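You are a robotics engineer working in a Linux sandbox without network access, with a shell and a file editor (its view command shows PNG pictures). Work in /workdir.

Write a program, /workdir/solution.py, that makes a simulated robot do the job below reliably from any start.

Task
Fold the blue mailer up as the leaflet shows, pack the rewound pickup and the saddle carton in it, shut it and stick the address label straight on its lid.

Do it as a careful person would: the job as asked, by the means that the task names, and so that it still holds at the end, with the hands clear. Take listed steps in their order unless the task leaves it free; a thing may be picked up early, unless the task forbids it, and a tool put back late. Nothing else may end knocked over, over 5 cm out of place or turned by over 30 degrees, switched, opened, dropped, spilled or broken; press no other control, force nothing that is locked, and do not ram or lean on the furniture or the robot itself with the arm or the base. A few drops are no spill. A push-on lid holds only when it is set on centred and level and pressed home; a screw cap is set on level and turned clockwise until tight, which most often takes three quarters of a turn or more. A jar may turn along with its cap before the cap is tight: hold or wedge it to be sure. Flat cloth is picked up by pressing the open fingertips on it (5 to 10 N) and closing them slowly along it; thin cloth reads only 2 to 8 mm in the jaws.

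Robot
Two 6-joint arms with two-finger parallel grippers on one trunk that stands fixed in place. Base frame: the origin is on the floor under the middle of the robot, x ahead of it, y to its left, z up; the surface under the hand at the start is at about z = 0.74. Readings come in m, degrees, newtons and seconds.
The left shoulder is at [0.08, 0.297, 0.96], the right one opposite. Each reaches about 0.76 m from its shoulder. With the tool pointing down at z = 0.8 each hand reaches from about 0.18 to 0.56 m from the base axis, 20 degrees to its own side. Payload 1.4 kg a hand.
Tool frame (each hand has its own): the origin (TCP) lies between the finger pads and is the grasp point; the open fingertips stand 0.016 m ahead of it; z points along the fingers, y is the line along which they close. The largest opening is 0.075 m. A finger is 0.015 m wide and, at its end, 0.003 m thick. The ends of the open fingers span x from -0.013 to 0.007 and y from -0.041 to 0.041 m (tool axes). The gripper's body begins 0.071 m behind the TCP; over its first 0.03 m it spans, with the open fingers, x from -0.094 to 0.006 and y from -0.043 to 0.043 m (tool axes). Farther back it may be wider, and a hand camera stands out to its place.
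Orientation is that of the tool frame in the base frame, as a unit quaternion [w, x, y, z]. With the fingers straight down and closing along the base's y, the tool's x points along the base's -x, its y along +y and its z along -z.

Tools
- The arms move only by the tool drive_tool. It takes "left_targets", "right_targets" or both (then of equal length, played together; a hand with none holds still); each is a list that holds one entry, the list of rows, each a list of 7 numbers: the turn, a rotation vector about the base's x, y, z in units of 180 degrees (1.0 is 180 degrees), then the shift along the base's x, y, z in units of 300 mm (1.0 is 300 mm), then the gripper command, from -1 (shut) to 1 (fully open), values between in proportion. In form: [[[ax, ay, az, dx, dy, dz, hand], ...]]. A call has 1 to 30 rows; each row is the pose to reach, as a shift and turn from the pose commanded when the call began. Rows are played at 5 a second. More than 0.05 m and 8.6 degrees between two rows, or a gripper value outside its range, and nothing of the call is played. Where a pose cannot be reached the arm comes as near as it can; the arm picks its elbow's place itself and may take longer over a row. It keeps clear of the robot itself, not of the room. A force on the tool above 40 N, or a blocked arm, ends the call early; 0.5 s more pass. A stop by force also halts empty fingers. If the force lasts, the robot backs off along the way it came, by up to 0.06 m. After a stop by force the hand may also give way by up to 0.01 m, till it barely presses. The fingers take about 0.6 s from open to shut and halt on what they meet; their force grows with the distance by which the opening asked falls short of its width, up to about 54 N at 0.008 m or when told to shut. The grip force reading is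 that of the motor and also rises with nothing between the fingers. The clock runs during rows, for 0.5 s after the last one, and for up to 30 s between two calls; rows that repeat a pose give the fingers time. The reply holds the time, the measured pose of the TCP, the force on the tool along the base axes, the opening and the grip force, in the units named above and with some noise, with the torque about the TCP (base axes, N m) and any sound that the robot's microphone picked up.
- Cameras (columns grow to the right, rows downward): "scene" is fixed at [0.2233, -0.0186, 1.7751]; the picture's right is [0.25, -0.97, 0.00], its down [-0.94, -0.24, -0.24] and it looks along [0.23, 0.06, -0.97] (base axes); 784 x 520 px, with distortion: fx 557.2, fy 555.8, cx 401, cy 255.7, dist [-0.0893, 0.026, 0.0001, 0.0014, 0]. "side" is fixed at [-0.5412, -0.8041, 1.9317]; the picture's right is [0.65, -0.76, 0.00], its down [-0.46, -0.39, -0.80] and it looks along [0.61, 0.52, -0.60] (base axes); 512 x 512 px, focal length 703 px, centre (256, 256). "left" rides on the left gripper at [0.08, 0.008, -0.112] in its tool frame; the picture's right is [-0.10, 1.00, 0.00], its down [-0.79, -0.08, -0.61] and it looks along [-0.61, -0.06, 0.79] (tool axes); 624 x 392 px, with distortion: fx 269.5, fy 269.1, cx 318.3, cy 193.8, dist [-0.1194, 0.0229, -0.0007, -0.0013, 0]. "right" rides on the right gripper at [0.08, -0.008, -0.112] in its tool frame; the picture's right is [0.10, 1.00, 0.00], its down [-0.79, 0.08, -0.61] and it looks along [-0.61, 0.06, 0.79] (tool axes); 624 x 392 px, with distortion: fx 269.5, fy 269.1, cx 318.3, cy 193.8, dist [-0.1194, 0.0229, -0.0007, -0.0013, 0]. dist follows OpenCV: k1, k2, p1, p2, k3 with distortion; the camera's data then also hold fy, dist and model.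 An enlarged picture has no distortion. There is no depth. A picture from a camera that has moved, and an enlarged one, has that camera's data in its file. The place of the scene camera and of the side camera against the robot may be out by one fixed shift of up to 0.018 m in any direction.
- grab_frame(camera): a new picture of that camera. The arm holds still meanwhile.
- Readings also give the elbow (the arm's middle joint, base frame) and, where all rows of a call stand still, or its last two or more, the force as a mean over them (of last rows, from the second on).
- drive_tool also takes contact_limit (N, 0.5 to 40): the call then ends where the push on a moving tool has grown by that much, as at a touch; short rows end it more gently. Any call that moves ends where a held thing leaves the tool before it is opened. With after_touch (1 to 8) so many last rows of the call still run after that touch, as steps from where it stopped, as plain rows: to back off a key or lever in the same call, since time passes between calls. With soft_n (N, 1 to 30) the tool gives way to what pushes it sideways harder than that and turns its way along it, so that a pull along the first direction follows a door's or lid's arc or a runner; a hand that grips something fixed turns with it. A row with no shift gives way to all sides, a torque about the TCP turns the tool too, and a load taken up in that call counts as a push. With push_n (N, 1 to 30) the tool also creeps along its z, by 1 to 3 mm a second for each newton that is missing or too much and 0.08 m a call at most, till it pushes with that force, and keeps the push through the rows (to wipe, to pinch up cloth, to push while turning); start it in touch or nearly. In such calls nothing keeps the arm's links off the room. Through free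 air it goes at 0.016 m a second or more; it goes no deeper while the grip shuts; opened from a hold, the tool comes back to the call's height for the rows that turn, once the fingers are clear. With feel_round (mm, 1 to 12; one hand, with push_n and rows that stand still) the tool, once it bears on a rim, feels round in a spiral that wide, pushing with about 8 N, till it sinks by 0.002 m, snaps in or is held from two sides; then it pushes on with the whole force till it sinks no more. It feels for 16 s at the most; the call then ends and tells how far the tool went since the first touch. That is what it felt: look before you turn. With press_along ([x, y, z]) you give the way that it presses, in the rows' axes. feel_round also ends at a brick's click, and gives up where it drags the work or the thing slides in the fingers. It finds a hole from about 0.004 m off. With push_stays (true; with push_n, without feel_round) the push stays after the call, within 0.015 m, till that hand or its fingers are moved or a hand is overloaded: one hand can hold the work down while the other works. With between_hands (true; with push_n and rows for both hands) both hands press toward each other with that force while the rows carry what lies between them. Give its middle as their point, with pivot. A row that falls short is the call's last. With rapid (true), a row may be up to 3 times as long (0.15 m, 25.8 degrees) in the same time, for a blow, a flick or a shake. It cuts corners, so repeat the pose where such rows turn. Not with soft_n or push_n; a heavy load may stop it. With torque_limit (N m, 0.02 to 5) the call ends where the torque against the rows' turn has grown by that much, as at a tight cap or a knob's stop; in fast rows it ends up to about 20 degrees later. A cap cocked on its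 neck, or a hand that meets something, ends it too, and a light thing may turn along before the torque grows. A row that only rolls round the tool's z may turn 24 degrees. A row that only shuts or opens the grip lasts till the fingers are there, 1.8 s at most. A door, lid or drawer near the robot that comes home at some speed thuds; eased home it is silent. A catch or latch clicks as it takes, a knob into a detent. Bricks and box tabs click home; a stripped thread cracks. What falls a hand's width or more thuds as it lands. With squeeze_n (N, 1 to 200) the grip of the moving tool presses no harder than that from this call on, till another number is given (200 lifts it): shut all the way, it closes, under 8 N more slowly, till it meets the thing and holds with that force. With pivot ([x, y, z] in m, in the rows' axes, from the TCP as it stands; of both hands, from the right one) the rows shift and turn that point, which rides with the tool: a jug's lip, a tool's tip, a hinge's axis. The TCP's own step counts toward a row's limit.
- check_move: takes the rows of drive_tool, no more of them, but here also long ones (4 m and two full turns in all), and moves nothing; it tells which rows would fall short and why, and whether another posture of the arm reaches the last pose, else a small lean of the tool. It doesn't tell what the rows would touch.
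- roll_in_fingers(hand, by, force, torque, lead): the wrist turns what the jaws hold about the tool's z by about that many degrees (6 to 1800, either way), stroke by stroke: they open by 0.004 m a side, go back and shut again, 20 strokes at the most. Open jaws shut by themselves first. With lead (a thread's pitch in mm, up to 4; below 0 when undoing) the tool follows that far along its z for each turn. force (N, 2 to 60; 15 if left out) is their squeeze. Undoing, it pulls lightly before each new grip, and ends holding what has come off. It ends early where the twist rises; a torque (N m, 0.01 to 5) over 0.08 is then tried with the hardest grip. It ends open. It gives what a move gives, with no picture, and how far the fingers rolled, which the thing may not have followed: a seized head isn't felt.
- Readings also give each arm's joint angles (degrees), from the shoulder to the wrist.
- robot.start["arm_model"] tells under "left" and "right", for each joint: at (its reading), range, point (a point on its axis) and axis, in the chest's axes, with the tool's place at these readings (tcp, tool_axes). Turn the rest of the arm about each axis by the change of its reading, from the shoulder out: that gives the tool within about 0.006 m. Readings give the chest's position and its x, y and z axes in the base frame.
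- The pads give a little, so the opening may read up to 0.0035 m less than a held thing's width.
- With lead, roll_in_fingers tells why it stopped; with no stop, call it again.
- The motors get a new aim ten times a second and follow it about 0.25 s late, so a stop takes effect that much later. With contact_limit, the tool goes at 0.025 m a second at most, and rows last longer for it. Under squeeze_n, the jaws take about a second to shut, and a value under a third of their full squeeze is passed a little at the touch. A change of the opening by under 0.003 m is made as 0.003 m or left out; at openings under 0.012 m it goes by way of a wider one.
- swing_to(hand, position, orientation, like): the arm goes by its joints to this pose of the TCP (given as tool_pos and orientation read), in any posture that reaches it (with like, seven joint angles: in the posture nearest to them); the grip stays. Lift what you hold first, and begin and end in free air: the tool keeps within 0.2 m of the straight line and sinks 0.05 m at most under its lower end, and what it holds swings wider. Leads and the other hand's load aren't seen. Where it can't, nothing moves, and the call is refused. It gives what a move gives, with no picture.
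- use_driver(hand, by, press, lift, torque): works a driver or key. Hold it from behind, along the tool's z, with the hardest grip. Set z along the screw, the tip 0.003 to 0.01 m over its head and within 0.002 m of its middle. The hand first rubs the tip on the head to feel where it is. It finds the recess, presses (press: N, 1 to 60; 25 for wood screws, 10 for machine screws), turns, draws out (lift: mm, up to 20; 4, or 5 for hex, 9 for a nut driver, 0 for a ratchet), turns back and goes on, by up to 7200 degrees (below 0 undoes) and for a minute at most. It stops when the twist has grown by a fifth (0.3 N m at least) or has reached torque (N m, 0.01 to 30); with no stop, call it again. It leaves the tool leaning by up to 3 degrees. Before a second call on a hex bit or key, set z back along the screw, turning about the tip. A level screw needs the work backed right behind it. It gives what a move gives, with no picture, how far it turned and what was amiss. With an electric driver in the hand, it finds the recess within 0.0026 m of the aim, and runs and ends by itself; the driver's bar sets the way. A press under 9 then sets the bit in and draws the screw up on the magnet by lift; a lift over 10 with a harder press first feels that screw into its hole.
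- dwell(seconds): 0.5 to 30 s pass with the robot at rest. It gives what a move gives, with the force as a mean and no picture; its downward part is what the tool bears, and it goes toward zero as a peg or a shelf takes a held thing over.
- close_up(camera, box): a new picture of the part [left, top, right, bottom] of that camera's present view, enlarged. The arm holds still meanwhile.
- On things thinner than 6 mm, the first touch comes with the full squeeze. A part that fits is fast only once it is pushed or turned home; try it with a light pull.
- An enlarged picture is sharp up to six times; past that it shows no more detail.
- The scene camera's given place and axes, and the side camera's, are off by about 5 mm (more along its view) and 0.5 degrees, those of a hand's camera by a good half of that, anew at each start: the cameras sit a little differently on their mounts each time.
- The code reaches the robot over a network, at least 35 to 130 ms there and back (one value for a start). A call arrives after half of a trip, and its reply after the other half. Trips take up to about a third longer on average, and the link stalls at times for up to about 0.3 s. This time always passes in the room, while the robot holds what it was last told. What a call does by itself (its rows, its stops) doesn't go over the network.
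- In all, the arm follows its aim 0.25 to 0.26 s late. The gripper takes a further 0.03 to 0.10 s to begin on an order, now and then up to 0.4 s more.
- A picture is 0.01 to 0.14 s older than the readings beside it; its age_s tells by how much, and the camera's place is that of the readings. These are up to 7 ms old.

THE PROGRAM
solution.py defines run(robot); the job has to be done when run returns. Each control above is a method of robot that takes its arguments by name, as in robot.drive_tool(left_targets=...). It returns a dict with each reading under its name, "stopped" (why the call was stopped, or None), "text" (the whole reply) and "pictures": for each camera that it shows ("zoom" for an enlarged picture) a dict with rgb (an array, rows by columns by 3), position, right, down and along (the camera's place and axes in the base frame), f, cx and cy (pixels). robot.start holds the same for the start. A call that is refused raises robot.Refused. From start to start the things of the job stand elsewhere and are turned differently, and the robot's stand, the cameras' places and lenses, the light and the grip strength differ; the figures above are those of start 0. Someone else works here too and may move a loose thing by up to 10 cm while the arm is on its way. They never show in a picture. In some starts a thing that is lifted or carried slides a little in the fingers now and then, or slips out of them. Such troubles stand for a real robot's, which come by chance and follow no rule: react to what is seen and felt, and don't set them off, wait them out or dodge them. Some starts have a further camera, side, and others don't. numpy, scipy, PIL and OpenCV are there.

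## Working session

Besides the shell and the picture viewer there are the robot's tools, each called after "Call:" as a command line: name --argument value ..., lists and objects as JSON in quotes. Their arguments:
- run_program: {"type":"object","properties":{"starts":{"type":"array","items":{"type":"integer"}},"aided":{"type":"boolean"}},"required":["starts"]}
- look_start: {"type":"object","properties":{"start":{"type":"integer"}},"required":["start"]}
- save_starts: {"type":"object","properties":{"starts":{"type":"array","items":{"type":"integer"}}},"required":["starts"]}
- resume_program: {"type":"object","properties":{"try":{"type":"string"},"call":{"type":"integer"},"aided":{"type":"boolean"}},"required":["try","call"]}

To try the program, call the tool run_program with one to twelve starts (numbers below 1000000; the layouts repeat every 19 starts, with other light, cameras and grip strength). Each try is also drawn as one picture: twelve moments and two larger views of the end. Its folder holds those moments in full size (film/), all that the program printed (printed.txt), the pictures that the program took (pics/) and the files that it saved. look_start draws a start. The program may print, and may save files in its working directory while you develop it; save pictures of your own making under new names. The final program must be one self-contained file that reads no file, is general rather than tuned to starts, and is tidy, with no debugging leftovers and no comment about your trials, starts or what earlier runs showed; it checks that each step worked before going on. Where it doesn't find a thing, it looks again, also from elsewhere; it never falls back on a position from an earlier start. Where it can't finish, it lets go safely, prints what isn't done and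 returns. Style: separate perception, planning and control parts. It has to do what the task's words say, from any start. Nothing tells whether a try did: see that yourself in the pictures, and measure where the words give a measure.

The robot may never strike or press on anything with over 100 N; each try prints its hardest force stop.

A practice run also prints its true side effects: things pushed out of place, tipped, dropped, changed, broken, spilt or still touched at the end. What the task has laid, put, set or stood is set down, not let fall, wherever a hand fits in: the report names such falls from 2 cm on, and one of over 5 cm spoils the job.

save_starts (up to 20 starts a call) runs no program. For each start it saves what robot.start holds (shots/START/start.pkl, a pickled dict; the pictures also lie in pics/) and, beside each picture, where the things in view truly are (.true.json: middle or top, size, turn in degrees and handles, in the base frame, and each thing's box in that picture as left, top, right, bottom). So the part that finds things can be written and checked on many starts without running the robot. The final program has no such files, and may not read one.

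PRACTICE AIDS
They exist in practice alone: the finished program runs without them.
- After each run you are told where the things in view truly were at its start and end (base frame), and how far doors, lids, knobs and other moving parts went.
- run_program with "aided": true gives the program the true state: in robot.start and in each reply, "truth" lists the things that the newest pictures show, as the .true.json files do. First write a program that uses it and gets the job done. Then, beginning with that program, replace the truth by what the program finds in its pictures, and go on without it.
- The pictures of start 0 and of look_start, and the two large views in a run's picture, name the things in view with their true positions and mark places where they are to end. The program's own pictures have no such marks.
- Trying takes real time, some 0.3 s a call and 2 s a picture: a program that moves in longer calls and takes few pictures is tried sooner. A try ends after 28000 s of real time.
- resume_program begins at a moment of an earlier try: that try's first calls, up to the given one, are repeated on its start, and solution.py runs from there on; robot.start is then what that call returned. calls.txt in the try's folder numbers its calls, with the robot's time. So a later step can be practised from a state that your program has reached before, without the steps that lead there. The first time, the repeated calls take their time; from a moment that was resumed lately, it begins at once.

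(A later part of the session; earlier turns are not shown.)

```bash
cd /workdir; sed -n 330,588p src/55_strokes.py
```

```text
def spots_near(x, y, xs, ys):
    """Places to hold the card down, each with a cost for its distance from the best."""
    return [(a, b, np.hypot(a - x, b - y) / 30) for a in xs for b in ys]


def ear_spots(wall, side):
    s, w = SIDE[side], 1 if wall == "back" else -1
    return spots_near(-s * 10, w * 10, [-s * x for x in (10, 35, 50)], [w * y for y in (-15, 10)])


def pry_ways(ear):
    side, wall = ear.split()[:2]
    edge = (SIDE[side] * 127.5, 76 if wall == "back" else -76)
    return [Way(side, abs(slant) / 10, pry_stroke, ear, edge, slant, sign, spots=ear_spots(wall, side), pushes=True)
            for slant in (0, 20, -20) for sign in (1, -1)]


def raise_ways(mailer):
    return [Way(hand, (100 - top) / 10, raise_stroke, "back", hand, top, (109, 88), 45, slant, SIDE[hand],
                spots=ear_spots("back", hand), lifts=f"{hand} back ear")
            for hand in HANDS for top in (100, 88) for slant in (31, 34)]


def tip_ways(mailer):
    return [Way(hand, 0, tip_stroke, SIDE[hand] * 45) for hand in HANDS]


def lay_ways(mailer):
    return [Way(hand, (first - 60) / 25 + (100 - top) / 40 + slant / 40, lay_stroke, SIDE[hand] * 32, first, top, SIDE[hand] * slant, sign)
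            for hand in HANDS for first in (60, 76) for top in (100, 90) for slant in (0, 22) for sign in (1, -1)]


def front_ways(mailer):
    return [Way(hand, along / 60, front_stroke, SIDE[hand] * along,
                spots=spots_near(0, 15, [-SIDE[hand] * x for x in (0, 15, 30, 45)], (10, 30))) for hand in HANDS for along in (22, 40)]


def overfold_ways(mailer):
    return [Way(hand, ahead / 25 + mailer.angles[f"{OTHER[hand]} back ear"] / 10, regrip_stroke, "back", hand, 143, (111, 85), ahead, slant, -SIDE[hand],
                spots=spots_near(-SIDE[hand] * 120, 0, [-SIDE[hand] * x for x in (120, 135, 165)], (-30, 0)))
            for hand in HANDS for ahead in (12, 22) for slant in (55, 59)]


def ear_ways(mailer, wall, side):
    """The wall is held a little short of upright, or its ear would dig into the side flap."""
    holds = front_hold_ways(mailer, OTHER[side], 12, 83) if wall == "front" else tuck_hold_ways(mailer, OTHER[side], 84)
    return [Way(side, 0, ear_stroke, wall, side, holds=holds, pushes=True)]


def stand_ways(mailer, side):
    return [Way(side, 0, stand_stroke, side, sign, holds=front_hold_ways(mailer, OTHER[side], 12, 92), tilts=True) for sign in (1, -1)]


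def roll_ways(mailer, side):
    """Unless a wall is upright, its ears are in the way. The front wall stays so by itself, the back wall only once a side is latched."""
    hand = OTHER[side]
    holds = front_hold_ways(mailer, hand, 10) if mailer.angles[f"{hand} inner"] > 70 else lid_hold_ways(mailer, hand, 88)
    return [Way(side, 0, roll_stroke, side, sign, holds=holds) for sign in (1, -1)]


def front_hold_ways(mailer, hand, press=0.7, angle=None):
    return [Way(hand, 0.3 + abs(slant - 20) / 50, edge_hold_stroke, "front", {"front": angle or np.clip(mailer.angles["front"], 76, 89)},
                (SIDE[hand] * 30, -93), 42, SIDE[hand] * slant, sign, press) for slant in (0, 22, 38) for sign in (1, -1)]


def tuck_hold_ways(mailer, hand, back):
    return [Way(hand, slant / 60, edge_hold_stroke, "tuck", {"back": back}, (SIDE[hand] * 32, LID_END + 28), 42, -SIDE[hand] * slant, sign, 8)
            for slant in (22, 40, 58) for sign in (1, -1)]


def lid_hold_ways(mailer, hand, back):
    s = SIDE[hand]
    return [Way(hand, abs(slant - 56) / 40, lid_hold_stroke, hand, -s * slant, sign, mailer.angles["back"], back)
            for slant, sign in ((40, -s), (52, -s), (64, -s), (74, s), (82, s))]


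def tuck_ways(mailer):
    return [Way(hand, along / 60, tuck_stroke, SIDE[hand] * along, holds=lid_hold_ways(mailer, OTHER[hand], mailer.angles["back"]), pushes=True)
            for hand in HANDS for along in (-10, 10, 35)]


def wing_ways(mailer, side):
    return [Way(side, 0, wing_stroke, side, holds=front_hold_ways(mailer, OTHER[side], 12), pushes=True)]


def shut_ways(mailer):
    return [Way(hand, abs(slant) / 15 + 4 * (1 - leaning), shut_stroke, leaning, slant, sign, pushes=True)
            for hand in HANDS for leaning in (1, 0.8) for slant in (0, 15, -15) for sign in (1, -1)]


def ear_hold_stroke(mailer, wall, side, slant, sign):
    """Scoop up the ear of a flat wall just to have a hold on the mailer."""
    take = raise_stroke(mailer, wall, side, 0, (105, 80), 45, slant, sign)[0]
    held = take[-1]
    leave = [held] + [Stop(held.pose @ pose(-away * Z), held.mailer, 18, touch=held.touch, ignore=held.ignore) for away in (0, 20, 45)]
    leave[-1].mailer = mailer.sprung_back({f"{side} {wall} ear": 45})
    return take, [], leave


def holding_ways(mailer):
    """Ways to take hold of the mailer in order to slide it."""
    ways = []
    for hand, (wall, angle) in itertools.product(HANDS, ((wall, mailer.angles[wall]) for wall in EARS)):
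        s = SIDE[hand]
        if angle < 12:
            ways += [Way(hand, 3 + abs(slant) / 30, ear_hold_stroke, wall, hand, slant, s, spots=ear_spots(wall, hand), lifts=f"{hand} {wall} ear")
                     for slant in (0, 20, -15)]
        elif wall == "front" and angle > 40:
            ways += front_hold_ways(mailer, hand)
    return ways


def carry(stop, goal):
    """Stops that slide the mailer to another place, against its drag, while the hand holds it as at this stop."""
    start = stop.mailer.frame
    count = int(np.ceil(np.linalg.norm((goal - start)[:2, 3]) / 50 + np.linalg.norm(turn_between(start, goal)) / 14 - 0.01))
    stops = [stop.at(blend(start, goal, (i + 1) / count)) for i in range(count)]
    for before, after in zip([stop] + stops, stops):
        after.force += DRAG * unit((after.pose - before.pose)[:3, 3])
    return stops


def thing_stop(mailer, name, frame, pitch, roll, apart, up, opening, speed=55):
    """The fingers across a thing's width, or some way above that."""
    grip = pose((0, 0, 6), turn(Y, pitch) @ turn(Z, roll) @ DOWN)
    stop = Stop(pose(up * Z) @ frame @ grip, mailer, min(SIZES[name][1] + opening, 72), speed=speed,
                touch=("table", "base", "front", "back", "lid", "tuck"), ignore=(name,))
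    stop.apart = apart
    return stop


def pick_stroke(mailer, name, start, pitch, roll):
    stop = functools.partial(thing_stop, mailer, name, start, pitch, roll, True)
    return [stop(55, 30), stop(25, 30), stop(0, 30, 40), stop(0, -7, 30)], [stop(22, -7)], []


def transfer_stroke(mailer, name, start, pitch, roll, goal):
    """Grip a thing; lift it and lower it at a goal, from over the box's walls if that is where it goes; and leave it."""
    in_box = np.linalg.norm(goal[:3, 3] - mailer.point(0, 0)) < 60
    take, lift, _ = pick_stroke(mailer, name, start, pitch, roll)
    stop, high = functools.partial(thing_stop, mailer, name, goal, pitch, roll, not in_box), 72 if in_box else 22
    return take, lift + [stop(high, -7), stop(high / 2, -7), stop(8, -7), stop(-1, -7, 20)], [stop(0, 4, 20), stop(35, 4), stop(75, 4)]


def pick_ways(name, start):
    return [Way(hand, abs(pitch) / 30, pick_stroke, name, start, pitch, roll) for hand in HANDS for roll in (0, 180) for pitch in (0, 14, -14, 26, -26, 38, -38)]


def transfer_ways(picks, goals):
    """Ways to take a thing to one of some (pose, cost) goals after one of some ways to pick it up."""
    return [Way(pick.hand, pick.cost + cost, transfer_stroke, *pick.details, goal @ pose(axes=turn(Z, flip)))
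            for pick in picks for goal, cost in goals for flip in (0, 180)]


def berths(mailer, name):
    """Where a thing is set down in the box, as (pose, cost); tilted a little for the hand to clear the lid."""
    rows = {"carton": ((19, 17), (19, 23)), "pickup": ((-15, 4), (-13, 8))}[name]
    return [(mailer.frame @ pose((0, y, CARD + SIZES[name][1] / 2 * sin(tilt)), turn(X, tilt)), i / 2) for i, (y, tilt) in enumerate(rows)]


def label_stop(mailer, label, grip, tip, opening=0.0, away=0.0, speed=40):
    """The fingers, at a slope and a slant, on the near end of a label; their tips at a point in the frame where it lies."""
    slope, slant, sign = grip
    across = turn(X, -slope) @ Z
    back = turn(across, slant) @ turn(X, -slope) @ -Y
    axes = np.c_[np.cross(back, sign * across), sign * across, -back]
    return Stop(label @ pose(tip + (away + 6 * abs(sin(slant))) * back, axes), mailer, opening, touch=("lid",), ignore=("feeder",), speed=speed)


def peel_stroke(mailer, label, grip):
    """Grip the end of the label that overhangs the feeder, and peel the label off."""
    def stop(lifted, *more, up=0.0):
        stop = label_stop(mailer, label, grip, (0, lifted - 40, up) - (lifted - 16) * turn(X, -grip[0]) @ Y, *more)
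        stop.apart = True
        return stop

    return [stop(25, 52, 45), stop(25, 52, 20), stop(25, 52), stop(25, 0, 0, 25)], [stop(45), stop(65), stop(80)], [stop(80, up=45)]


def hanging_label(slope, up):
    """The pose, in the mailer's frame, of the label at a slope with its far end some way above where that is to be stuck."""
    return pose(np.add(LABEL_ON_LID, (0, 40, up)), turn(X, -slope)) @ pose(-40 * Y)


def stick_stroke(mailer, grip, amiss=np.eye(4)):
    """Set the far end of the held label on the lid, lower the rest about it, and draw the fingers out.

    Amiss is how the label is off its expected place in the fingers."""
    def stop(slope, *more, up=0.0):
        chord, label = LABEL_FREE * (1 - 0.1 * np.radians(hanging - slope) ** 2), hanging_label(slope, up)
        flat = mailer.frame @ label @ inverse(label @ amiss) @ pose(LABEL_ON_LID)
        return label_stop(mailer, flat, grip, (0, 40, up) - chord * turn(X, -slope) @ Y, *more)

    hanging = grip[0] + LABEL_DROOP
    there = [stop(slope) for slope in np.linspace(hanging, 12, 5)]
    return [stop(hanging, up=LABEL_HOVER), stop(hanging, up=6)], there, [stop(12, 8, away) for away in (0, 14, 28, 50)]


def look_stroke(mailer, target, side):
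    """The hand's camera looks at a point of the mailer, at best from a given side."""
    axes, askew = mailer.frame[:3, :3] @ ATTITUDES, np.degrees(np.arccos(-ATTITUDES @ SIGHT @ unit(side)))
    return [Stop(pose(mailer.point(*target) - axes @ (CAMERA + 245 * SIGHT), axes), mailer, cost=askew ** 2 / 100)], [], []


def press_stroke(mailer, spots, pitch, roll):
    """Press on the lid at some spots (x, y, the fingers' opening), one after the other."""
    def stop(x, y, opening, up, force=0.0):
        axes = turn(X, pitch) @ turn(Z, roll) @ DOWN
        return Stop(mailer.frame @ pose((x, y, LID_TOP + up + 6 * abs(sin(pitch))), axes), shut, opening, -force * Z, ("lid", "tuck"), speed=60)

    shut = mailer.folded({"lid": 91, "tuck": 89})
    presses = [stop(*spot, *press) for spot in spots for press in ((9,), (0, 4), (0, 10), (0, 10), (9,))]
    return [stop(*spots[0], 60)], presses, [stop(*spots[-1], 60)]


def peel_ways(label):
    return [Way("right", abs(slope - 42) / 10 + abs(slant) / 20, peel_stroke, label, (slope, slant, sign))
            for slope in (36, 45, 54) for slant in (0, 20, -20) for sign in (1, -1)]


def stick_ways(mailer, peels):
    return [Way("right", peel.cost, stick_stroke, peel.details[1], spots=spots_near(20, 18, (5, 20), (10, 25))) for peel in peels]


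def press_ways(mailer, spots):
    return [Way(hand, abs(pitch) / 20 + (hand == "right"), press_stroke, spots, pitch, roll) for hand in HANDS for pitch in (0, 15, 28) for roll in (90, -90)]


def lying_flat(mailer):
    return [name for name in PANELS if abs(mailer.panel_frames()[name][2, 2]) > 0.995]


def pin_stop(mailer, spots, aside=0.0):
    """The stop of a hand that holds the card down, at best leaning aside (along X) by some degrees; spots are (x, y, cost)."""
    steep = LEANS < 50
    leaning = 2.7 * ((ATTITUDES[steep, :2, 2] + (sin(aside), 0)) ** 2).sum(1) * (3 if aside else 1)
    cost = np.concatenate([leaning + extra for _, _, extra in spots])
    poses = np.concatenate([tip_poses(mailer, mailer.point(x, y, LID_TOP if mailer.angles["lid"] > 80 else CARD), Z)[steep] for x, y, _ in spots])
    return Stop(poses, mailer, 0, -PIN_FORCE * Z, ("table", *lying_flat(mailer)), cost=cost, speed=30)


def plan_pin(arm, room, stop, states, others):
    """Choose a pinning pose that is clear of the other arm and of the mailer in all its states."""
    order = np.argsort(stop.cost)
    best = np.inf
    for first in range(0, len(order), 400):
        chosen = order[first:first + 400]
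        if stop.cost[chosen[0]] > best:
            break
        cost = rate(arm, room, stop, chosen, others)
        for state in states:
            chosen, cost = chosen[np.isfinite(cost)], cost[np.isfinite(cost)]
            cost = np.maximum(cost, rate(arm, room, Stop(stop.poses, state, stop.opening, touch=stop.touch), chosen, None))
        cost += stop.cost[chosen]
        if cost.min(initial=np.inf) < best:
            best, stop.pose = cost.min(), stop.poses[chosen[cost.argmin()]]
    return best
```

```bash
cd /workdir; for s in 57 59 61 62 63 65 68 71 73 74; do echo "== $s"; awk '/===== roll_sides/{f=1} /===== pack/{f=0} f' runs/112_start$s/log.txt | grep -E "WAY|8/8|9/9|7/7|10/10|cost" | cut -c1-200; done; ls runs/112_start59 runs/112_start59/pics | head -80
```

```text
== 57
cost 2.1
WAY right edge_hold_stroke['front',(30,-93),42,22,-1,12] (394,58,-81) 22@5c-1
WAY left stand_stroke['left',-1] (394,58,-81) 57@-168c-82 59@-168c-81 61@-168c-81 62@-157c-73
[294] 8/8 l[-35,-2,59] e[-1,-2,1] F[-1,-2,2] o0.0 M[1,2]y-0t0 li=34/2 lt=62/90 lo=90/92
cost inf
WAY left strokes[] (399,60,-81)->(440,40,-80) 22@-178c180 22@-176c-179
WAY right lid_hold_stroke['right',-52,-1,73,88] (447,36,-80) 52@1c178
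WAY left roll_stroke['left',-1] (447,37,-80) 62@-157c-73 61@-145c-64 49@-122c-66 40@-90c-90
[316] 9/9 l[-80,2,32] e[-1,2,4] F[-2,-2,2] o9.2 M[1,0]y-1t0 li=110/90 lt=70/90 lo=90/90
cost inf
WAY left strokes[] (446,37,-81)->(440,20,-100) 22@-177c180 22@173c170 22@164c161
WAY left strokes[] (448,18,-99)->(440,80,-100) 22@-176c179 22@-177c179
WAY left edge_hold_stroke['front',(-30,-93),42,-38,1,12] (441,77,-100) 38@177c-178
WAY right stand_stroke['right',1] (441,76,-100) 61@-35c-116 63@-34c-116 62@-23c-107 62@-23c-107
[351] 8/8 r[37,-4,53] e[3,-4,-5] F[1,0,5] o0.0 M[2,1]y0t0 ro=90/92 rt=94/90 ri=9/1
cost 3.4
WAY left edge_hold_stroke['front',(-30,-93),42,-38,1,10] (441,78,-100) 38@-179c179
WAY right roll_stroke['right',1] (442,77,-99) 62@-23c-107 59@-48c-122 43@-72c-103 40@-90c-90
[363] 9/9 r[55,11,44] e[-25,11,15] F[-4,2,1] o9.9 M[-2,3]y2t0 ro=90/90 rt=99/90 ri=44/90
cost 2.4
WAY left edge_hold_stroke['front',(-30,-93),42,-38,1,10] (444,63,-99) 38@-179c179
WAY right roll_stroke['right',1] (445,65,-99) 62@-23c-107 55@-38c-113 43@-72c-103 40@-90c-90
[393] 8/8 r[82,0,29] e[2,0,1] F[0,1,1] o9.9 M[2,2]y0t0 ro=90/90 rt=79/90 ri=101/90
== 59
cost 1.9
WAY right edge_hold_stroke['front',(30,-93),42,22,-1,12] (391,37,-101) 22@5c-1
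[268] 4/4 r[24,-47,51] e[-6,3,8] F[2,-2,2] o2.0 M[-9,3]y-0t0 front=89/92
WAY left stand_stroke['left',-1] (394,37,-102) 57@-168c-82 59@-168c-81 61@-168c-81 62@-157c-73
[276] 8/8 l[-35,0,59] e[0,0,0] F[-1,-3,5] o0.0 M[2,1]y-0t0 lo=90/92 lt=65/90 li=34/1
cost inf
WAY left strokes[] (399,40,-101)->(400,160,-100) 22@-178c180 22@-177c-180 22@-176c-179
WAY right lid_hold_stroke['right',-74,1,74,88] (423,154,-101) 74@1c-7
WAY left roll_stroke['left',-1] (420,153,-101) 62@-157c-73 61@-145c-64 49@-122c-66 40@-90c-90
[295] 9/9 l[-79,1,36] e[1,1,8] F[-1,-4,9] o20.1 M[-6,-1]y1t0 front=56/86 lo=89/90 lt=38/90 li=116/90
cost 4.0
WAY right lid_hold_stroke['right',-74,1,87,88] (416,157,-100) 74@0c-5
WAY left roll_stroke['left',-1] (416,156,-101) 62@-157c-73 55@-142c-67 49@-122c-66 40@-90c-90
[331] 8/8 l[-75,-5,31] e[5,-5,2] F[0,1,0] o21.1 M[0,-1]y0t0 front=57/86 lo=89/90 lt=40/90 li=118/90
cost 4.2
WAY right lid_hold_stroke['right',-74,1,84,88] (403,164,-101) 74@-0c2
WAY left roll_stroke['left',-1] (403,162,-101) 64@-146c-63 59@-132c-58 49@-122c-66 40@-90c-90
[366] 8/8 l[-77,-3,31] e[3,-3,2] F[0,-5,7] o21.4 M[-2,-1]y-0t0 front=57/86 lo=89/90 lt=40/90 li=117/90
cost 4.8
WAY right lid_hold_stroke['right',-74,1,87,88] (398,166,-101) 74@-0c3
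WAY left roll_stroke['left',-1] (397,166,-101) 64@-146c-63 59@-132c-58 49@-122c-66 40@-90c-90
[400] 8/8 l[-78,-2,29] e[2,-2,1] F[1,-2,0] o9.2 M[1,0]y2t0 front=56/86 lo=16/90 lt=36/90 li=75/90
== 61
cost 2.0
WAY right edge_hold_stroke['front',(30,-93),42,22,-1,12] (362,23,-99) 22@5c-1
WAY left stand_stroke['left',-1] (359,21,-99) 57@-168c-82 59@-168c-81 61@-168c-81 62@-157c-73
[318] 8/8 l[-35,-1,57] e[-1,-1,0] F[0,-1,3] o0.0 M[0,5]y0t0 lo=90/92 lt=64/90 li=36/2
cost inf
WAY left strokes[] (362,21,-99)->(380,60,-100) 22@-178c180 22@-178c179
WAY right lid_hold_stroke['right',-74,1,75,88] (384,57,-100) 74@0c-5
WAY left roll_stroke['left',-1] (379,58,-100) 64@-146c-63 55@-142c-67 43@-108c-77 40@-90c-90
[339] 9/9 l[-81,0,31] e[-2,0,3] F[0,-3,2] o10.3 M[-2,1]y-1t0 lo=90/90 lt=70/90 li=108/90
cost inf
WAY right strokes[] (385,59,-102)->(420,100,-80) 22@-5c1 22@2c8 22@9c15 22@17c23
WAY left edge_hold_stroke['front',(-30,-93),42,-22,1,12] (424,101,-81) 22@175c-179
WAY right stand_stroke['right',1] (421,102,-80) 57@-12c-98 59@-12c-99 62@-23c-107 67@-44c-126
[369] 8/8 r[36,-4,53] e[2,-4,-6] F[1,-1,3] o0.0 M[-2,-2]y0t0 ro=90/92 rt=92/90 ri=11/1
cost 3.3
WAY left edge_hold_stroke['front',(-30,-93),42,-38,1,10] (421,106,-81) 38@-179c179
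WAY right roll_stroke['right',1] (422,105,-80) 64@-34c-117 61@-35c-116 49@-58c-114 40@-90c-90
[381] 9/9 r[79,1,33] e[0,1,4] F[2,-2,2] o14.1 M[0,2]y1t0 ro=90/90 rt=76/90 ri=93/90
== 62
cost inf
WAY right strokes[] (351,123,-71)->(440,80,-80) 23@-16c3 23@-19c-0 23@-22c-3 23@-25c-6
WAY right edge_hold_stroke['front',(30,-93),42,22,-1,12] (446,76,-81) 22@5c-1
WAY left stand_stroke['left',-1] (445,76,-81) 58@-156c-73 60@-157c-73 62@-157c-73
[272] 8/8 l[-36,-2,59] e[-2,-2,1] F[-1,-1,4] o0.0 M[2,3]y-1t0 lo=90/92 lt=64/90 li=35/1
cost 5.5
WAY right lid_hold_stroke['right',-52,-1,75,88] (447,76,-81) 52@1c179
WAY left roll_stroke['left',-1] (447,79,-81) 64@-146c-63 61@-145c-64 49@-122c-66 40@-90c-90
[285] 9/9 l[-79,1,31] e[0,1,2] F[-1,-3,1] o10.9 M[1,1]y0t0 lo=90/90 lt=69/90 li=107/90
cost inf
WAY left strokes[] (447,76,-81)->(380,60,-90) 22@-178c180 22@179c177 22@176c173 22@173c170
WAY left edge_hold_stroke['front',(-30,-93),42,-22,1,12] (386,60,-89) 22@175c-179
WAY right stand_stroke['right',1] (386,60,-89) 61@-35c-116 63@-34c-116 62@-23c-107 62@-23c-107
[311] 8/8 r[38,-4,54] e[3,-4,-5] F[1,-1,-1] o0.0 M[1,-1]y1t0 ri=9/1 rt=94/90 ro=90/92
cost 2.7
WAY left edge_hold_stroke['front',(-30,-93),42,-38,1,10] (388,64,-90) 38@-179c179
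WAY right roll_stroke['right',1] (387,62,-89) 62@-23c-107 55@-38c-113 43@-72c-103 40@-90c-90
[325] 9/9 r[83,0,30] e[4,0,2] F[2,-2,1] o10.9 M[0,2]y1t0 ri=107/90 rt=70/90 ro=90/90
== 63
cost 2.0
WAY right edge_hold_stroke['front',(30,-93),42,22,-1,12] (366,-83,-99) 22@5c-1
WAY left stand_stroke['left',-1] (365,-83,-100) 58@-156c-73 60@-157c-73 62@-157c-73 64@-146c-63
[273] 8/8 l[-35,-3,57] e[-1,-3,-1] F[-1,-2,3] o0.0 M[-1,2]y-1t0 li=40/2 lt=63/90 lo=90/92
cost 5.8
WAY right lid_hold_stroke['right',-40,-1,75,88] (367,-87,-99) 40@1c180
WAY left roll_stroke['left',-1] (366,-83,-100) 64@-146c-63 59@-132c-58 43@-108c-77 40@-90c-90
[287] 9/9 l[-82,2,33] e[-2,2,5] F[-1,-2,0] o9.4 M[0,0]y-0t3 li=107/90 lt=73/90 lo=90/90
cost inf
WAY right strokes[] (369,-84,-100)->(440,60,-100) 22@-4c1 22@-4c0
WAY left edge_hold_stroke['front',(-30,-93),42,-38,1,12] (445,59,-101) 38@177c-178
WAY right stand_stroke['right',1] (442,59,-100) 61@-35c-116 62@-23c-107 67@-44c-126 62@-23c-107
[316] 8/8 r[37,-3,57] e[2,-3,-2] F[2,-1,5] o0.0 M[2,-3]y0t0 ro=90/92 rt=92/90 ri=8/2
cost 2.6
WAY left edge_hold_stroke['front',(-30,-93),42,-38,1,10] (444,63,-100) 38@-179c179
WAY right roll_stroke['right',1] (444,60,-100) 62@-23c-107 61@-35c-116 49@-58c-114 40@-90c-90
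[328] 9/9 r[78,1,33] e[-2,1,4] F[4,-2,2] o14.4 M[0,1]y0t0 ro=90/90 rt=75/90 ri=94/90
== 65
cost 2.3
WAY right edge_hold_stroke['front',(30,-93),42,22,-1,12] (358,123,-91) 22@5c-1
WAY left stand_stroke['left',-1] (356,122,-90) 57@-168c-82 59@-168c-81 61@-168c-81 62@-157c-73
[289] 8/8 l[-36,-1,59] e[-1,-1,0] F[0,-2,5] o0.0 M[1,6]y-0t0 lo=90/92 lt=63/90 li=34/1
cost inf
WAY left strokes[] (355,120,-91)->(360,120,-110) 22@-178c180 22@173c170 22@163c160
WAY right lid_hold_stroke['right',-74,1,76,88] (372,121,-109) 74@1c-7
WAY left roll_stroke['left',-1] (371,119,-110) 62@-157c-73 55@-142c-67 43@-108c-77 40@-90c-90
[310] 9/9 l[-81,2,33] e[-1,2,4] F[0,-4,1] o9.4 M[-1,1]y-0t2 lo=90/90 lt=70/90 li=110/90
cost 9.9
WAY right strokes[] (373,122,-111)->(440,160,-120) 22@-6c1 22@-9c-2 22@-12c-5 22@-15c-8
WAY right strokes[] (441,165,-120)->(360,180,-90) 22@-3c1 22@4c8 22@12c15 22@27c30
WAY left edge_hold_stroke['front',(-30,-93),42,-38,1,12] (366,180,-92) 38@177c-178
WAY right stand_stroke['right',1] (361,180,-91) 65@-45c-125 63@-34c-116 64@-34c-117 64@-34c-117
[348] 8/8 r[36,-5,54] e[1,-5,-4] F[3,-4,6] o0.0 M[0,-3]y0t0 ro=90/92 rt=92/90 ri=11/1
cost inf
WAY right strokes[] (365,184,-91)->(380,160,-80) 22@-2c0 22@3c6 22@9c11
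WAY left edge_hold_stroke['front',(-30,-93),42,-38,1,10] (380,163,-81) 38@-179c179
WAY right roll_stroke['right',1] (375,161,-80) 64@-34c-117 61@-35c-116 49@-58c-114 40@-90c-90
[368] 9/9 r[80,6,35] e[0,6,7] F[2,-2,0] o10.9 M[1,1]y-0t0 ro=90/90 rt=70/90 ri=106/90
== 68
cost 2.1
WAY right edge_hold_stroke['front',(30,-93),42,22,-1,12] (370,-79,-101) 22@5c-1
WAY left stand_stroke['left',-1] (369,-78,-101) 58@-156c-73 60@-157c-73 62@-157c-73 64@-146c-63
[261] 8/8 l[-35,-2,56] e[-1,-2,-2] F[0,1,4] o0.0 M[0,3]y-0t0 lt=64/90 li=39/1 lo=90/92
cost 4.6
WAY right lid_hold_stroke['right',-52,-1,75,88] (369,-80,-100) 52@1c179
WAY left roll_stroke['left',-1] (369,-78,-101) 64@-146c-63 59@-132c-58 43@-108c-77 40@-90c-90
[275] 9/9 l[-81,2,33] e[-1,2,4] F[-2,-2,1] o9.3 M[1,-1]y-0t4 lt=70/90 li=110/90 lo=90/90
cost inf
WAY left strokes[] (368,-78,-102)->(440,0,-80) 22@-175c179 22@-170c-175 22@-165c-170 22@-154c-159
WAY left edge_hold_stroke['front',(-30,-93),42,-22,1,12] (440,0,-80) 22@175c-179
WAY right stand_stroke['right',1] (439,0,-80) 58@-24c-107 60@-23c-107 62@-23c-107 67@-44c-126
[314] 8/8 r[34,-5,55] e[0,-5,-4] F[0,-3,2] o0.0 M[-2,-2]y1t0 ri=12/1 rt=90/90 ro=90/92
cost 2.7
WAY left edge_hold_stroke['front',(-30,-93),42,-38,1,10] (441,1,-81) 38@-179c179
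WAY right roll_stroke['right',1] (440,2,-80) 64@-34c-117 61@-35c-116 49@-58c-114 40@-90c-90
[328] 9/9 r[79,1,31] e[-1,1,3] F[0,1,-3] o10.5 M[-1,3]y1t0 ri=107/90 rt=70/90 ro=90/90
== 71
== 73
cost 2.0
WAY right edge_hold_stroke['front',(30,-93),42,22,-1,12] (381,-55,-95) 22@5c-1
WAY left stand_stroke['left',-1] (379,-55,-96) 57@-168c-82 59@-168c-81 62@-157c-73 62@-157c-73
[259] 8/8 l[-37,-2,59] e[-2,-2,1] F[-1,-1,4] o0.0 M[0,2]y-1t0 li=33/2 lt=64/90 lo=90/92
cost 6.4
WAY right lid_hold_stroke['right',-40,-1,76,88] (383,-61,-95) 40@1c179
WAY left roll_stroke['left',-1] (381,-55,-96) 62@-157c-73 55@-142c-67 43@-108c-77 40@-90c-90
[273] 9/9 l[-83,0,31] e[-3,0,3] F[-3,-3,2] o9.6 M[-1,0]y0t0 li=107/90 lt=73/90 lo=90/90
cost inf
WAY left strokes[] (381,-56,-97)->(380,-60,-80) 22@-176c179 22@-168c-172 22@-159c-164
WAY left edge_hold_stroke['front',(-30,-93),42,-22,1,12] (379,-62,-80) 22@175c-179
WAY right stand_stroke['right',1] (379,-62,-80) 61@-35c-116 63@-34c-116 64@-34c-117 64@-34c-117
[302] 8/8 r[35,-2,55] e[1,-2,-3] F[1,0,2] o0.0 M[1,-1]y1t0 ro=90/92 rt=88/90 ri=11/2
cost 2.8
WAY left edge_hold_stroke['front',(-30,-93),42,-38,1,10] (380,-57,-81) 38@-179c179
WAY right roll_stroke['right',1] (382,-60,-80) 64@-34c-117 55@-38c-113 43@-72c-103 40@-90c-90
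[316] 9/9 r[81,1,31] e[2,1,3] F[1,-2,1] o9.6 M[-1,3]y1t0 ro=90/90 rt=72/90 ri=108/90
== 74
cost 2.0
WAY right edge_hold_stroke['front',(30,-93),42,22,-1,12] (369,-82,-100) 22@5c-1
WAY left stand_stroke['left',-1] (368,-81,-101) 58@-156c-73 60@-157c-73 62@-157c-73 64@-146c-63
[275] 8/8 l[-36,-3,56] e[-1,-3,-1] F[0,-1,4] o0.0 M[0,1]y-1t0 lo=90/92 li=38/2 lt=65/90
cost 4.0
WAY right lid_hold_stroke['right',-52,-1,76,88] (370,-85,-100) 52@1c178
WAY left roll_stroke['left',-1] (368,-81,-101) 64@-146c-63 59@-132c-58 43@-108c-77 40@-90c-90
[289] 9/9 l[-81,2,35] e[-2,2,7] F[-5,-6,3] o9.4 M[0,0]y0t4 lo=90/90 li=108/90 lt=72/90
cost inf
WAY left strokes[] (367,-81,-101)->(420,0,-90) 22@-176c179 22@-172c-177 22@-168c-173 22@-164c-169
WAY left edge_hold_stroke['front',(-30,-93),42,-22,1,12] (420,-3,-90) 22@175c-179
WAY right stand_stroke['right',1] (420,-2,-90) 56@0c-90 58@-0c-90 61@-12c-99 64@-34c-117
[327] 8/8 r[37,-4,55] e[3,-4,-4] F[2,-2,2] o0.0 M[-1,-1]y0t0 ro=90/92 rt=87/90 ri=12/1
cost 2.3
WAY left edge_hold_stroke['front',(-30,-93),42,-38,1,10] (422,-1,-90) 38@-179c179
WAY right roll_stroke['right',1] (421,-2,-89) 64@-34c-117 61@-35c-116 49@-58c-114 40@-90c-90
[339] 9/9 r[78,1,32] e[-2,1,3] F[2,-2,4] o15.4 M[-1,1]y1t0 ro=90/90 rt=80/90 ri=87/90
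runs/112_start59:
calls.txt
ck_103.pkl
ck_109.pkl
ck_123.pkl
ck_131.pkl
ck_142.pkl
ck_178.pkl
ck_206.pkl
ck_234.pkl
ck_263.pkl
ck_279.pkl
ck_287.pkl
ck_322.pkl
ck_356.pkl
ck_391.pkl
ck_420.pkl
ck_48.pkl
ck_61.pkl
ck_69.pkl
ck_82.pkl
ck_95.pkl
ck_clear_table.pkl
ck_fail.pkl
ck_fold_ears.pkl
ck_get_ready.pkl
ck_raise_walls.pkl
film
film.png
log.txt
pics
printed.txt
solution.py
views

runs/112_start59/pics:
000_left.json
000_left.png
000_right.json
000_right.png
000_scene.json
000_scene.png
000_side.json
000_side.png
004_scene.json
004_scene.png
005_scene.json
005_scene.png
006_scene.json
006_scene.png
007_scene.json
007_scene.png
008_scene.json
008_scene.png
009_scene.json
009_scene.png
010_zoom.json
010_zoom.png
012_left.json
012_left.png
015_left.json
015_left.png
017_left.json
017_left.png
020_left.json
020_left.png
022_left.json
022_left.png
025_left.json
025_left.png
027_left.json
027_left.png
030_left.json
030_left.png
035_right.json
035_right.png
037_right.json
037_right.png
040_right.json
040_right.png
```

```bash
cd /workdir; sed -n 18,105p runs/112_start59/log.txt | cut -c1-200; for s in 57 61 62 63 65 68 73 74; do echo "== $s"; awk '/===== fold_ears/{f=1} /===== pack/{f=0} f' runs/112_start$s/log.txt | grep -oE "seen.*front=[0-9]+[!0-9?]*" | grep -oE "front=[0-9]+[!0-9?]*" | sed 's/front=//' | tr '\n' ' '; echo; done
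```

```text
===== raise_walls
cost inf
l ['back', 'left', 88, (109, 88), 45, 31, -1] 24 14=j2:1 15=j2:-11 16=j2:-16 17=j2:-13 18=j2:-4
WAY right pry_stroke['rightfrontear',(127.5,-76),0,1] (292,67,-58) 7@-0c-90
[50] seen l d[1,-2,0]y-0 
[51] pin 24@120c-92  l[-14,-7,0] e[-4,3,-5] F[-1,-1,19] o0.0 M[0,1]y0t0 
[53] seen r d[-2,2,0]y-0 
[54] 4/4 r[102,-78,3] e[2,-2,0] F[8,0,4] o44.9 M[1,0]y0t0 
[59] push 8.0N r[91,-80,31] e[1,-4,0] F[7,0,2] o44.9 M[-1,-1]y-1t0 rfe=35/42
[60] 1/1 r[101,-76,40] e[-1,0,-1] F[-1,3,-1] o44.2 M[-1,-1]y-1t0 rfe=13/13
[61] seen r d[0,1,0]y-1 rfe=11
CK 61 61
WAY right strokes[] (292,68,-59)->(340,40,-80) 12@0c-90 25@0c-90 45@0c-90 45@-21c-111
[63] seen r d[-1,-1,0]y0 rfe=11
[64] 10/10 r[100,-77,22] e[2,3,3] F[0,-2,2] o2.0 M[0,0]y0t0 rfe=46/45
[67] 3/3 r[112,-81,21] e[-1,1,2] F[-1,2,1] o2.0 M[-8,-6]y2t0 
[68] 4/4 r[128,-81,48] e[-1,-1,-2] F[-1,0,-2] o17.0 M[-10,-6]y1t0 rfe=23/20
[69] seen r d[-10,-6,-1]y0 rfe=24
CK 69 69
WAY left pry_stroke['leftbackear',(-127.5,76),0,-1] (333,49,-80) 7@180c-90
[71] seen r d[-1,-1,-1]y1 rfe=23
[72] pin 12@-91c-136  r[15,5,1] e[5,-5,-3] F[1,-2,23] o0.0 M[1,0]y-0t0 
[74] seen l d[2,-2,0]y-0 rfe=23
[75] 4/4 l[-103,75,1] e[-2,-1,-2] F[-7,0,1] o43.2 M[-1,1]y0t0 
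[80] push 8.2N l[-92,75,32] e[-1,-1,0] F[-7,0,3] o43.2 M[-1,1]y0t0 lbe=40/42
[81] 1/1 l[-100,75,41] e[2,-1,-1] F[1,1,-1] o42.8 M[-1,1]y0t0 lbe=16/13
[82] seen l d[-1,2,0]y0 lbe=15 rfe=23
CK 82 82
[86] seen r d[0,1,0]y0 lbe=15 rfe=22
[87] pin 24@-60c2  r[16,2,-1] e[6,-8,-6] F[0,-2,22] o0.0 M[0,-1]y-0t0 
WAY left raise_stroke['back','left',100,(109,88),45,31,-1] (332,49,-79) 15@142c-92 52@150c-114 59@178c-176 63@163c-135
[89] seen l d[2,-3,-1]y-0 lbe=16 rfe=22
[91] 10/10 l[-103,83,23] e[-2,-5,1] F[0,-3,1] o2.0 M[-1,1]y-1t0 lbe=46/45
[92] 8/8 l[-114,49,29] e[-5,1,-9] F[0,4,-6] o2.0 M[-1,0]y0t0 back=99/100 lbe=-6/20
[94] 7/7 l[-146,81,54] e[2,-1,1] F[1,-2,0] o26.2 M[-1,0]y0t0 back=53/55 lbe=5/8
[95] seen l d[0,1,1]y0 back=56 lbe=5 rfe=21
CK 95 95
cost 0.1
WAY left tip_stroke[-45] (330,48,-79) 0@-180c135
[99] seen l d[0,2,-1]y0 back=52 lbe=5 rfe=21
[100] 2/2 l[-45,99,69] e[0,-2,1] F[-2,-2,1] o0.0 M[0,-1]y-0t0 
[101] 3/3 l[-46,133,12] e[-1,-1,2] F[-2,-2,1] o0.0 M[0,1]y-0t50 
[102] 1/1 l[-47,130,23] e[-2,-5,-5] F[1,1,-3] o0.0 M[0,1]y-0t50 
[103] seen l d[-1,1,1]y0 base=51 back=50 lbe=5 rfe=21
CK 103 103
WAY left strokes[] (333,49,-79)->(340,40,-110) 30@-90c-180 10@-90c-180 10@80c170 14@-121c149
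[105] seen l d[3,1,0]y0 base=51 back=50 lbe=5 rfe=22
[106] 4/4 l[-29,-38,114] e[3,2,3] F[0,0,3] o2.4 M[-3,-2]y-0t48 front=10/0
[107] 7/7 l[-37,-12,41] e[6,6,1] F[2,1,2] o2.7 M[-4,11]y1t0 front=97/100
[108] 3/3 l[-34,-87,57] e[-2,-2,-3] F[-1,-1,-1] o49.6 M[-4,11]y-0t0 front=50/49
[109] seen l d[-3,14,0]y0 front=49 back=51 lbe=5 rfe=22
CK 109 109
cost 2.7
[111] seen l d[-3,-3,-1]y0 front=49 back=47 lbe=5 rfe=22
[112] pin 24@180c-156  l[0,27,-1] e[0,-3,-6] F[1,-2,19] o0.0 M[1,1]y-0t0 
WAY right front_stroke[22] (352,42,-109) 12@-90c22 24@-60c23 36@-70c22 24@-60c23
route took 9s
[114] seen r d[0,1,0]y-0 front=43 back=47 lbe=5 rfe=22
[115] 2/2 r[21,-95,25] e[-1,-1,1] F[4,0,0] o0.0 M[0,-1]y-0t0 
  !![116] None ['right hand out of reach, approached as far as the arm can: row 7 (row 7: the arm would meet the other arm; short by 0.003 m and 0.0 degrees)']
  !![117] None ['right hand out of reach, approached as far as the arm can: row 2 (row 2: the arm would meet the other arm; short by 0.003 m and 0.0 degrees)']
  !![118] None ['right hand out of reach, approached as far as the arm can: row 6 (row 6: the arm would meet the other arm; short by 0.003 m and 0.0 degrees)']
  !![119] None ['right hand out of reach, approached as far as the arm can: row 2 (row 2: the arm would meet the other arm; short by 0.003 m and 0.0 degrees)']
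[120] 7/7 r[26,-44,16] e[4,-30,-12] F[3,-9,6] o0.0 M[0,6]y3t0 front=97/147
[122] 4/4 r[20,-82,39] e[-2,-6,-4] F[-5,0,-2] o0.0 M[0,7]y3t0 front=56/79
[123] seen r d[0,9,0]y3 front=56 back=47 lbe=5 rfe=22
CK 123 123
cost 2.2
WAY right front_stroke[22] (362,38,-107) 24@-60c23 36@-70c22
[126] seen r d[0,0,0]y-0 front=56 back=47 lbe=5 rfe=22
[127] 2/2 r[24,-87,30] e[2,-1,-4] F[0,0,-2] o0.0 M[0,-1]y0t0 
[128] 7/7 r[23,-43,19] e[1,-28,-10] F[1,-9,6] o0.0 M[1,8]y4t0 front=97/147
[130] 4/4 r[23,-77,41] e[1,-1,-2] F[0,0,0] o0.0 M[1,9]y5t0 front=57/79
[131] seen r d[13,-2,0]y3 OFF[-11,12]y2 front=79!57 back=48 lbe=5 rfe=22
CK 131 131
cost 4.1
[134] seen r d[-11,10,-1]y1 front=72!56 back=48 lbe=5 rfe=19
[135] pin 24@-1c-70  r[172,-4,1] e[7,-4,-3] F[1,0,21] o0.0 M[0,1]y0t0 front=56/79
WAY left regrip_stroke['back','left',143,(111,85),12,55,1] (368,35,-102) 39@152c29 35@-172c-4 60@-131c-29 36@166c7
[137] seen l d[-1,3,0]y0 front=69 back=48 lbe=5 rfe=19
[138] 4/4 l[-111,61,29] e[-1,-1,-5] F[-2,3,-1] o2.0 M[0,1]y-1t0 back=60/60 lbe=13/5
[139] 7/7 l[-113,25,18] e[-2,0,-3] F[-2,3,6] o2.7 M[0,-1]y0t0 lbe=-0/5
[141] 7/7 l[-134,61,66] e[3,-2,-4] F[1,0,-1] o25.5 M[0,-1]y0t0 
[142] seen l d[0,-3,1]y0 front=63 back=80?12 lbe=5 rfe=19
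CK 142 142
[147] seen s d[1,0,-1]y-0 front=57 back=79 lbe=4 rfe=20
CK raise_walls 147
===== fold_ears
== 57
84 87!82 86 89 88!82 86!82 82 83 83 84 84 84 83 82 84 84 92 90 84 83 85 81 89 89 88 89 88 89 92 92 91 91 90 89 89 90 
== 61
83 84 84 84 83 84 84 84 83 82 83 84 82 83 80 84 92 90 84 83 82 83 88 89 88 89 91 90 92 91 89 
== 62
86 83 84 84 82 83 82 82 82 83 82 83 83 83 84 91 90 87 83 89 89 89 89 92 92 92 92 89 
== 63
85 85 84 84 84 83 83 84 83 83 85 83 83 84 84 91 92 87 84 89 89 89 90 91 91 92 90 90 
== 65
85 86 85 85 82 84 84 85 85 85 83 82 83 83 84 92 91 85 84 82 81 88 88 89 89 89 89 91 92 90 90 92 90 89 
== 68
84 85 84 84 83 84 84 83 83 86 83 82 82 84 92 92 86 87 88 89 89 90 91 91 92 91 89 
== 73
84 83 84 86 84 82 83 84 83 83 82 82 83 84 91 92 85 82 88 89 89 90 92 92 92 91 88 
== 74
84 84 84 84 84 82 82 84 83 83 85 83 82 83 84 91 92 86 87 88 89 89 89 92 92 92 92 89 
```

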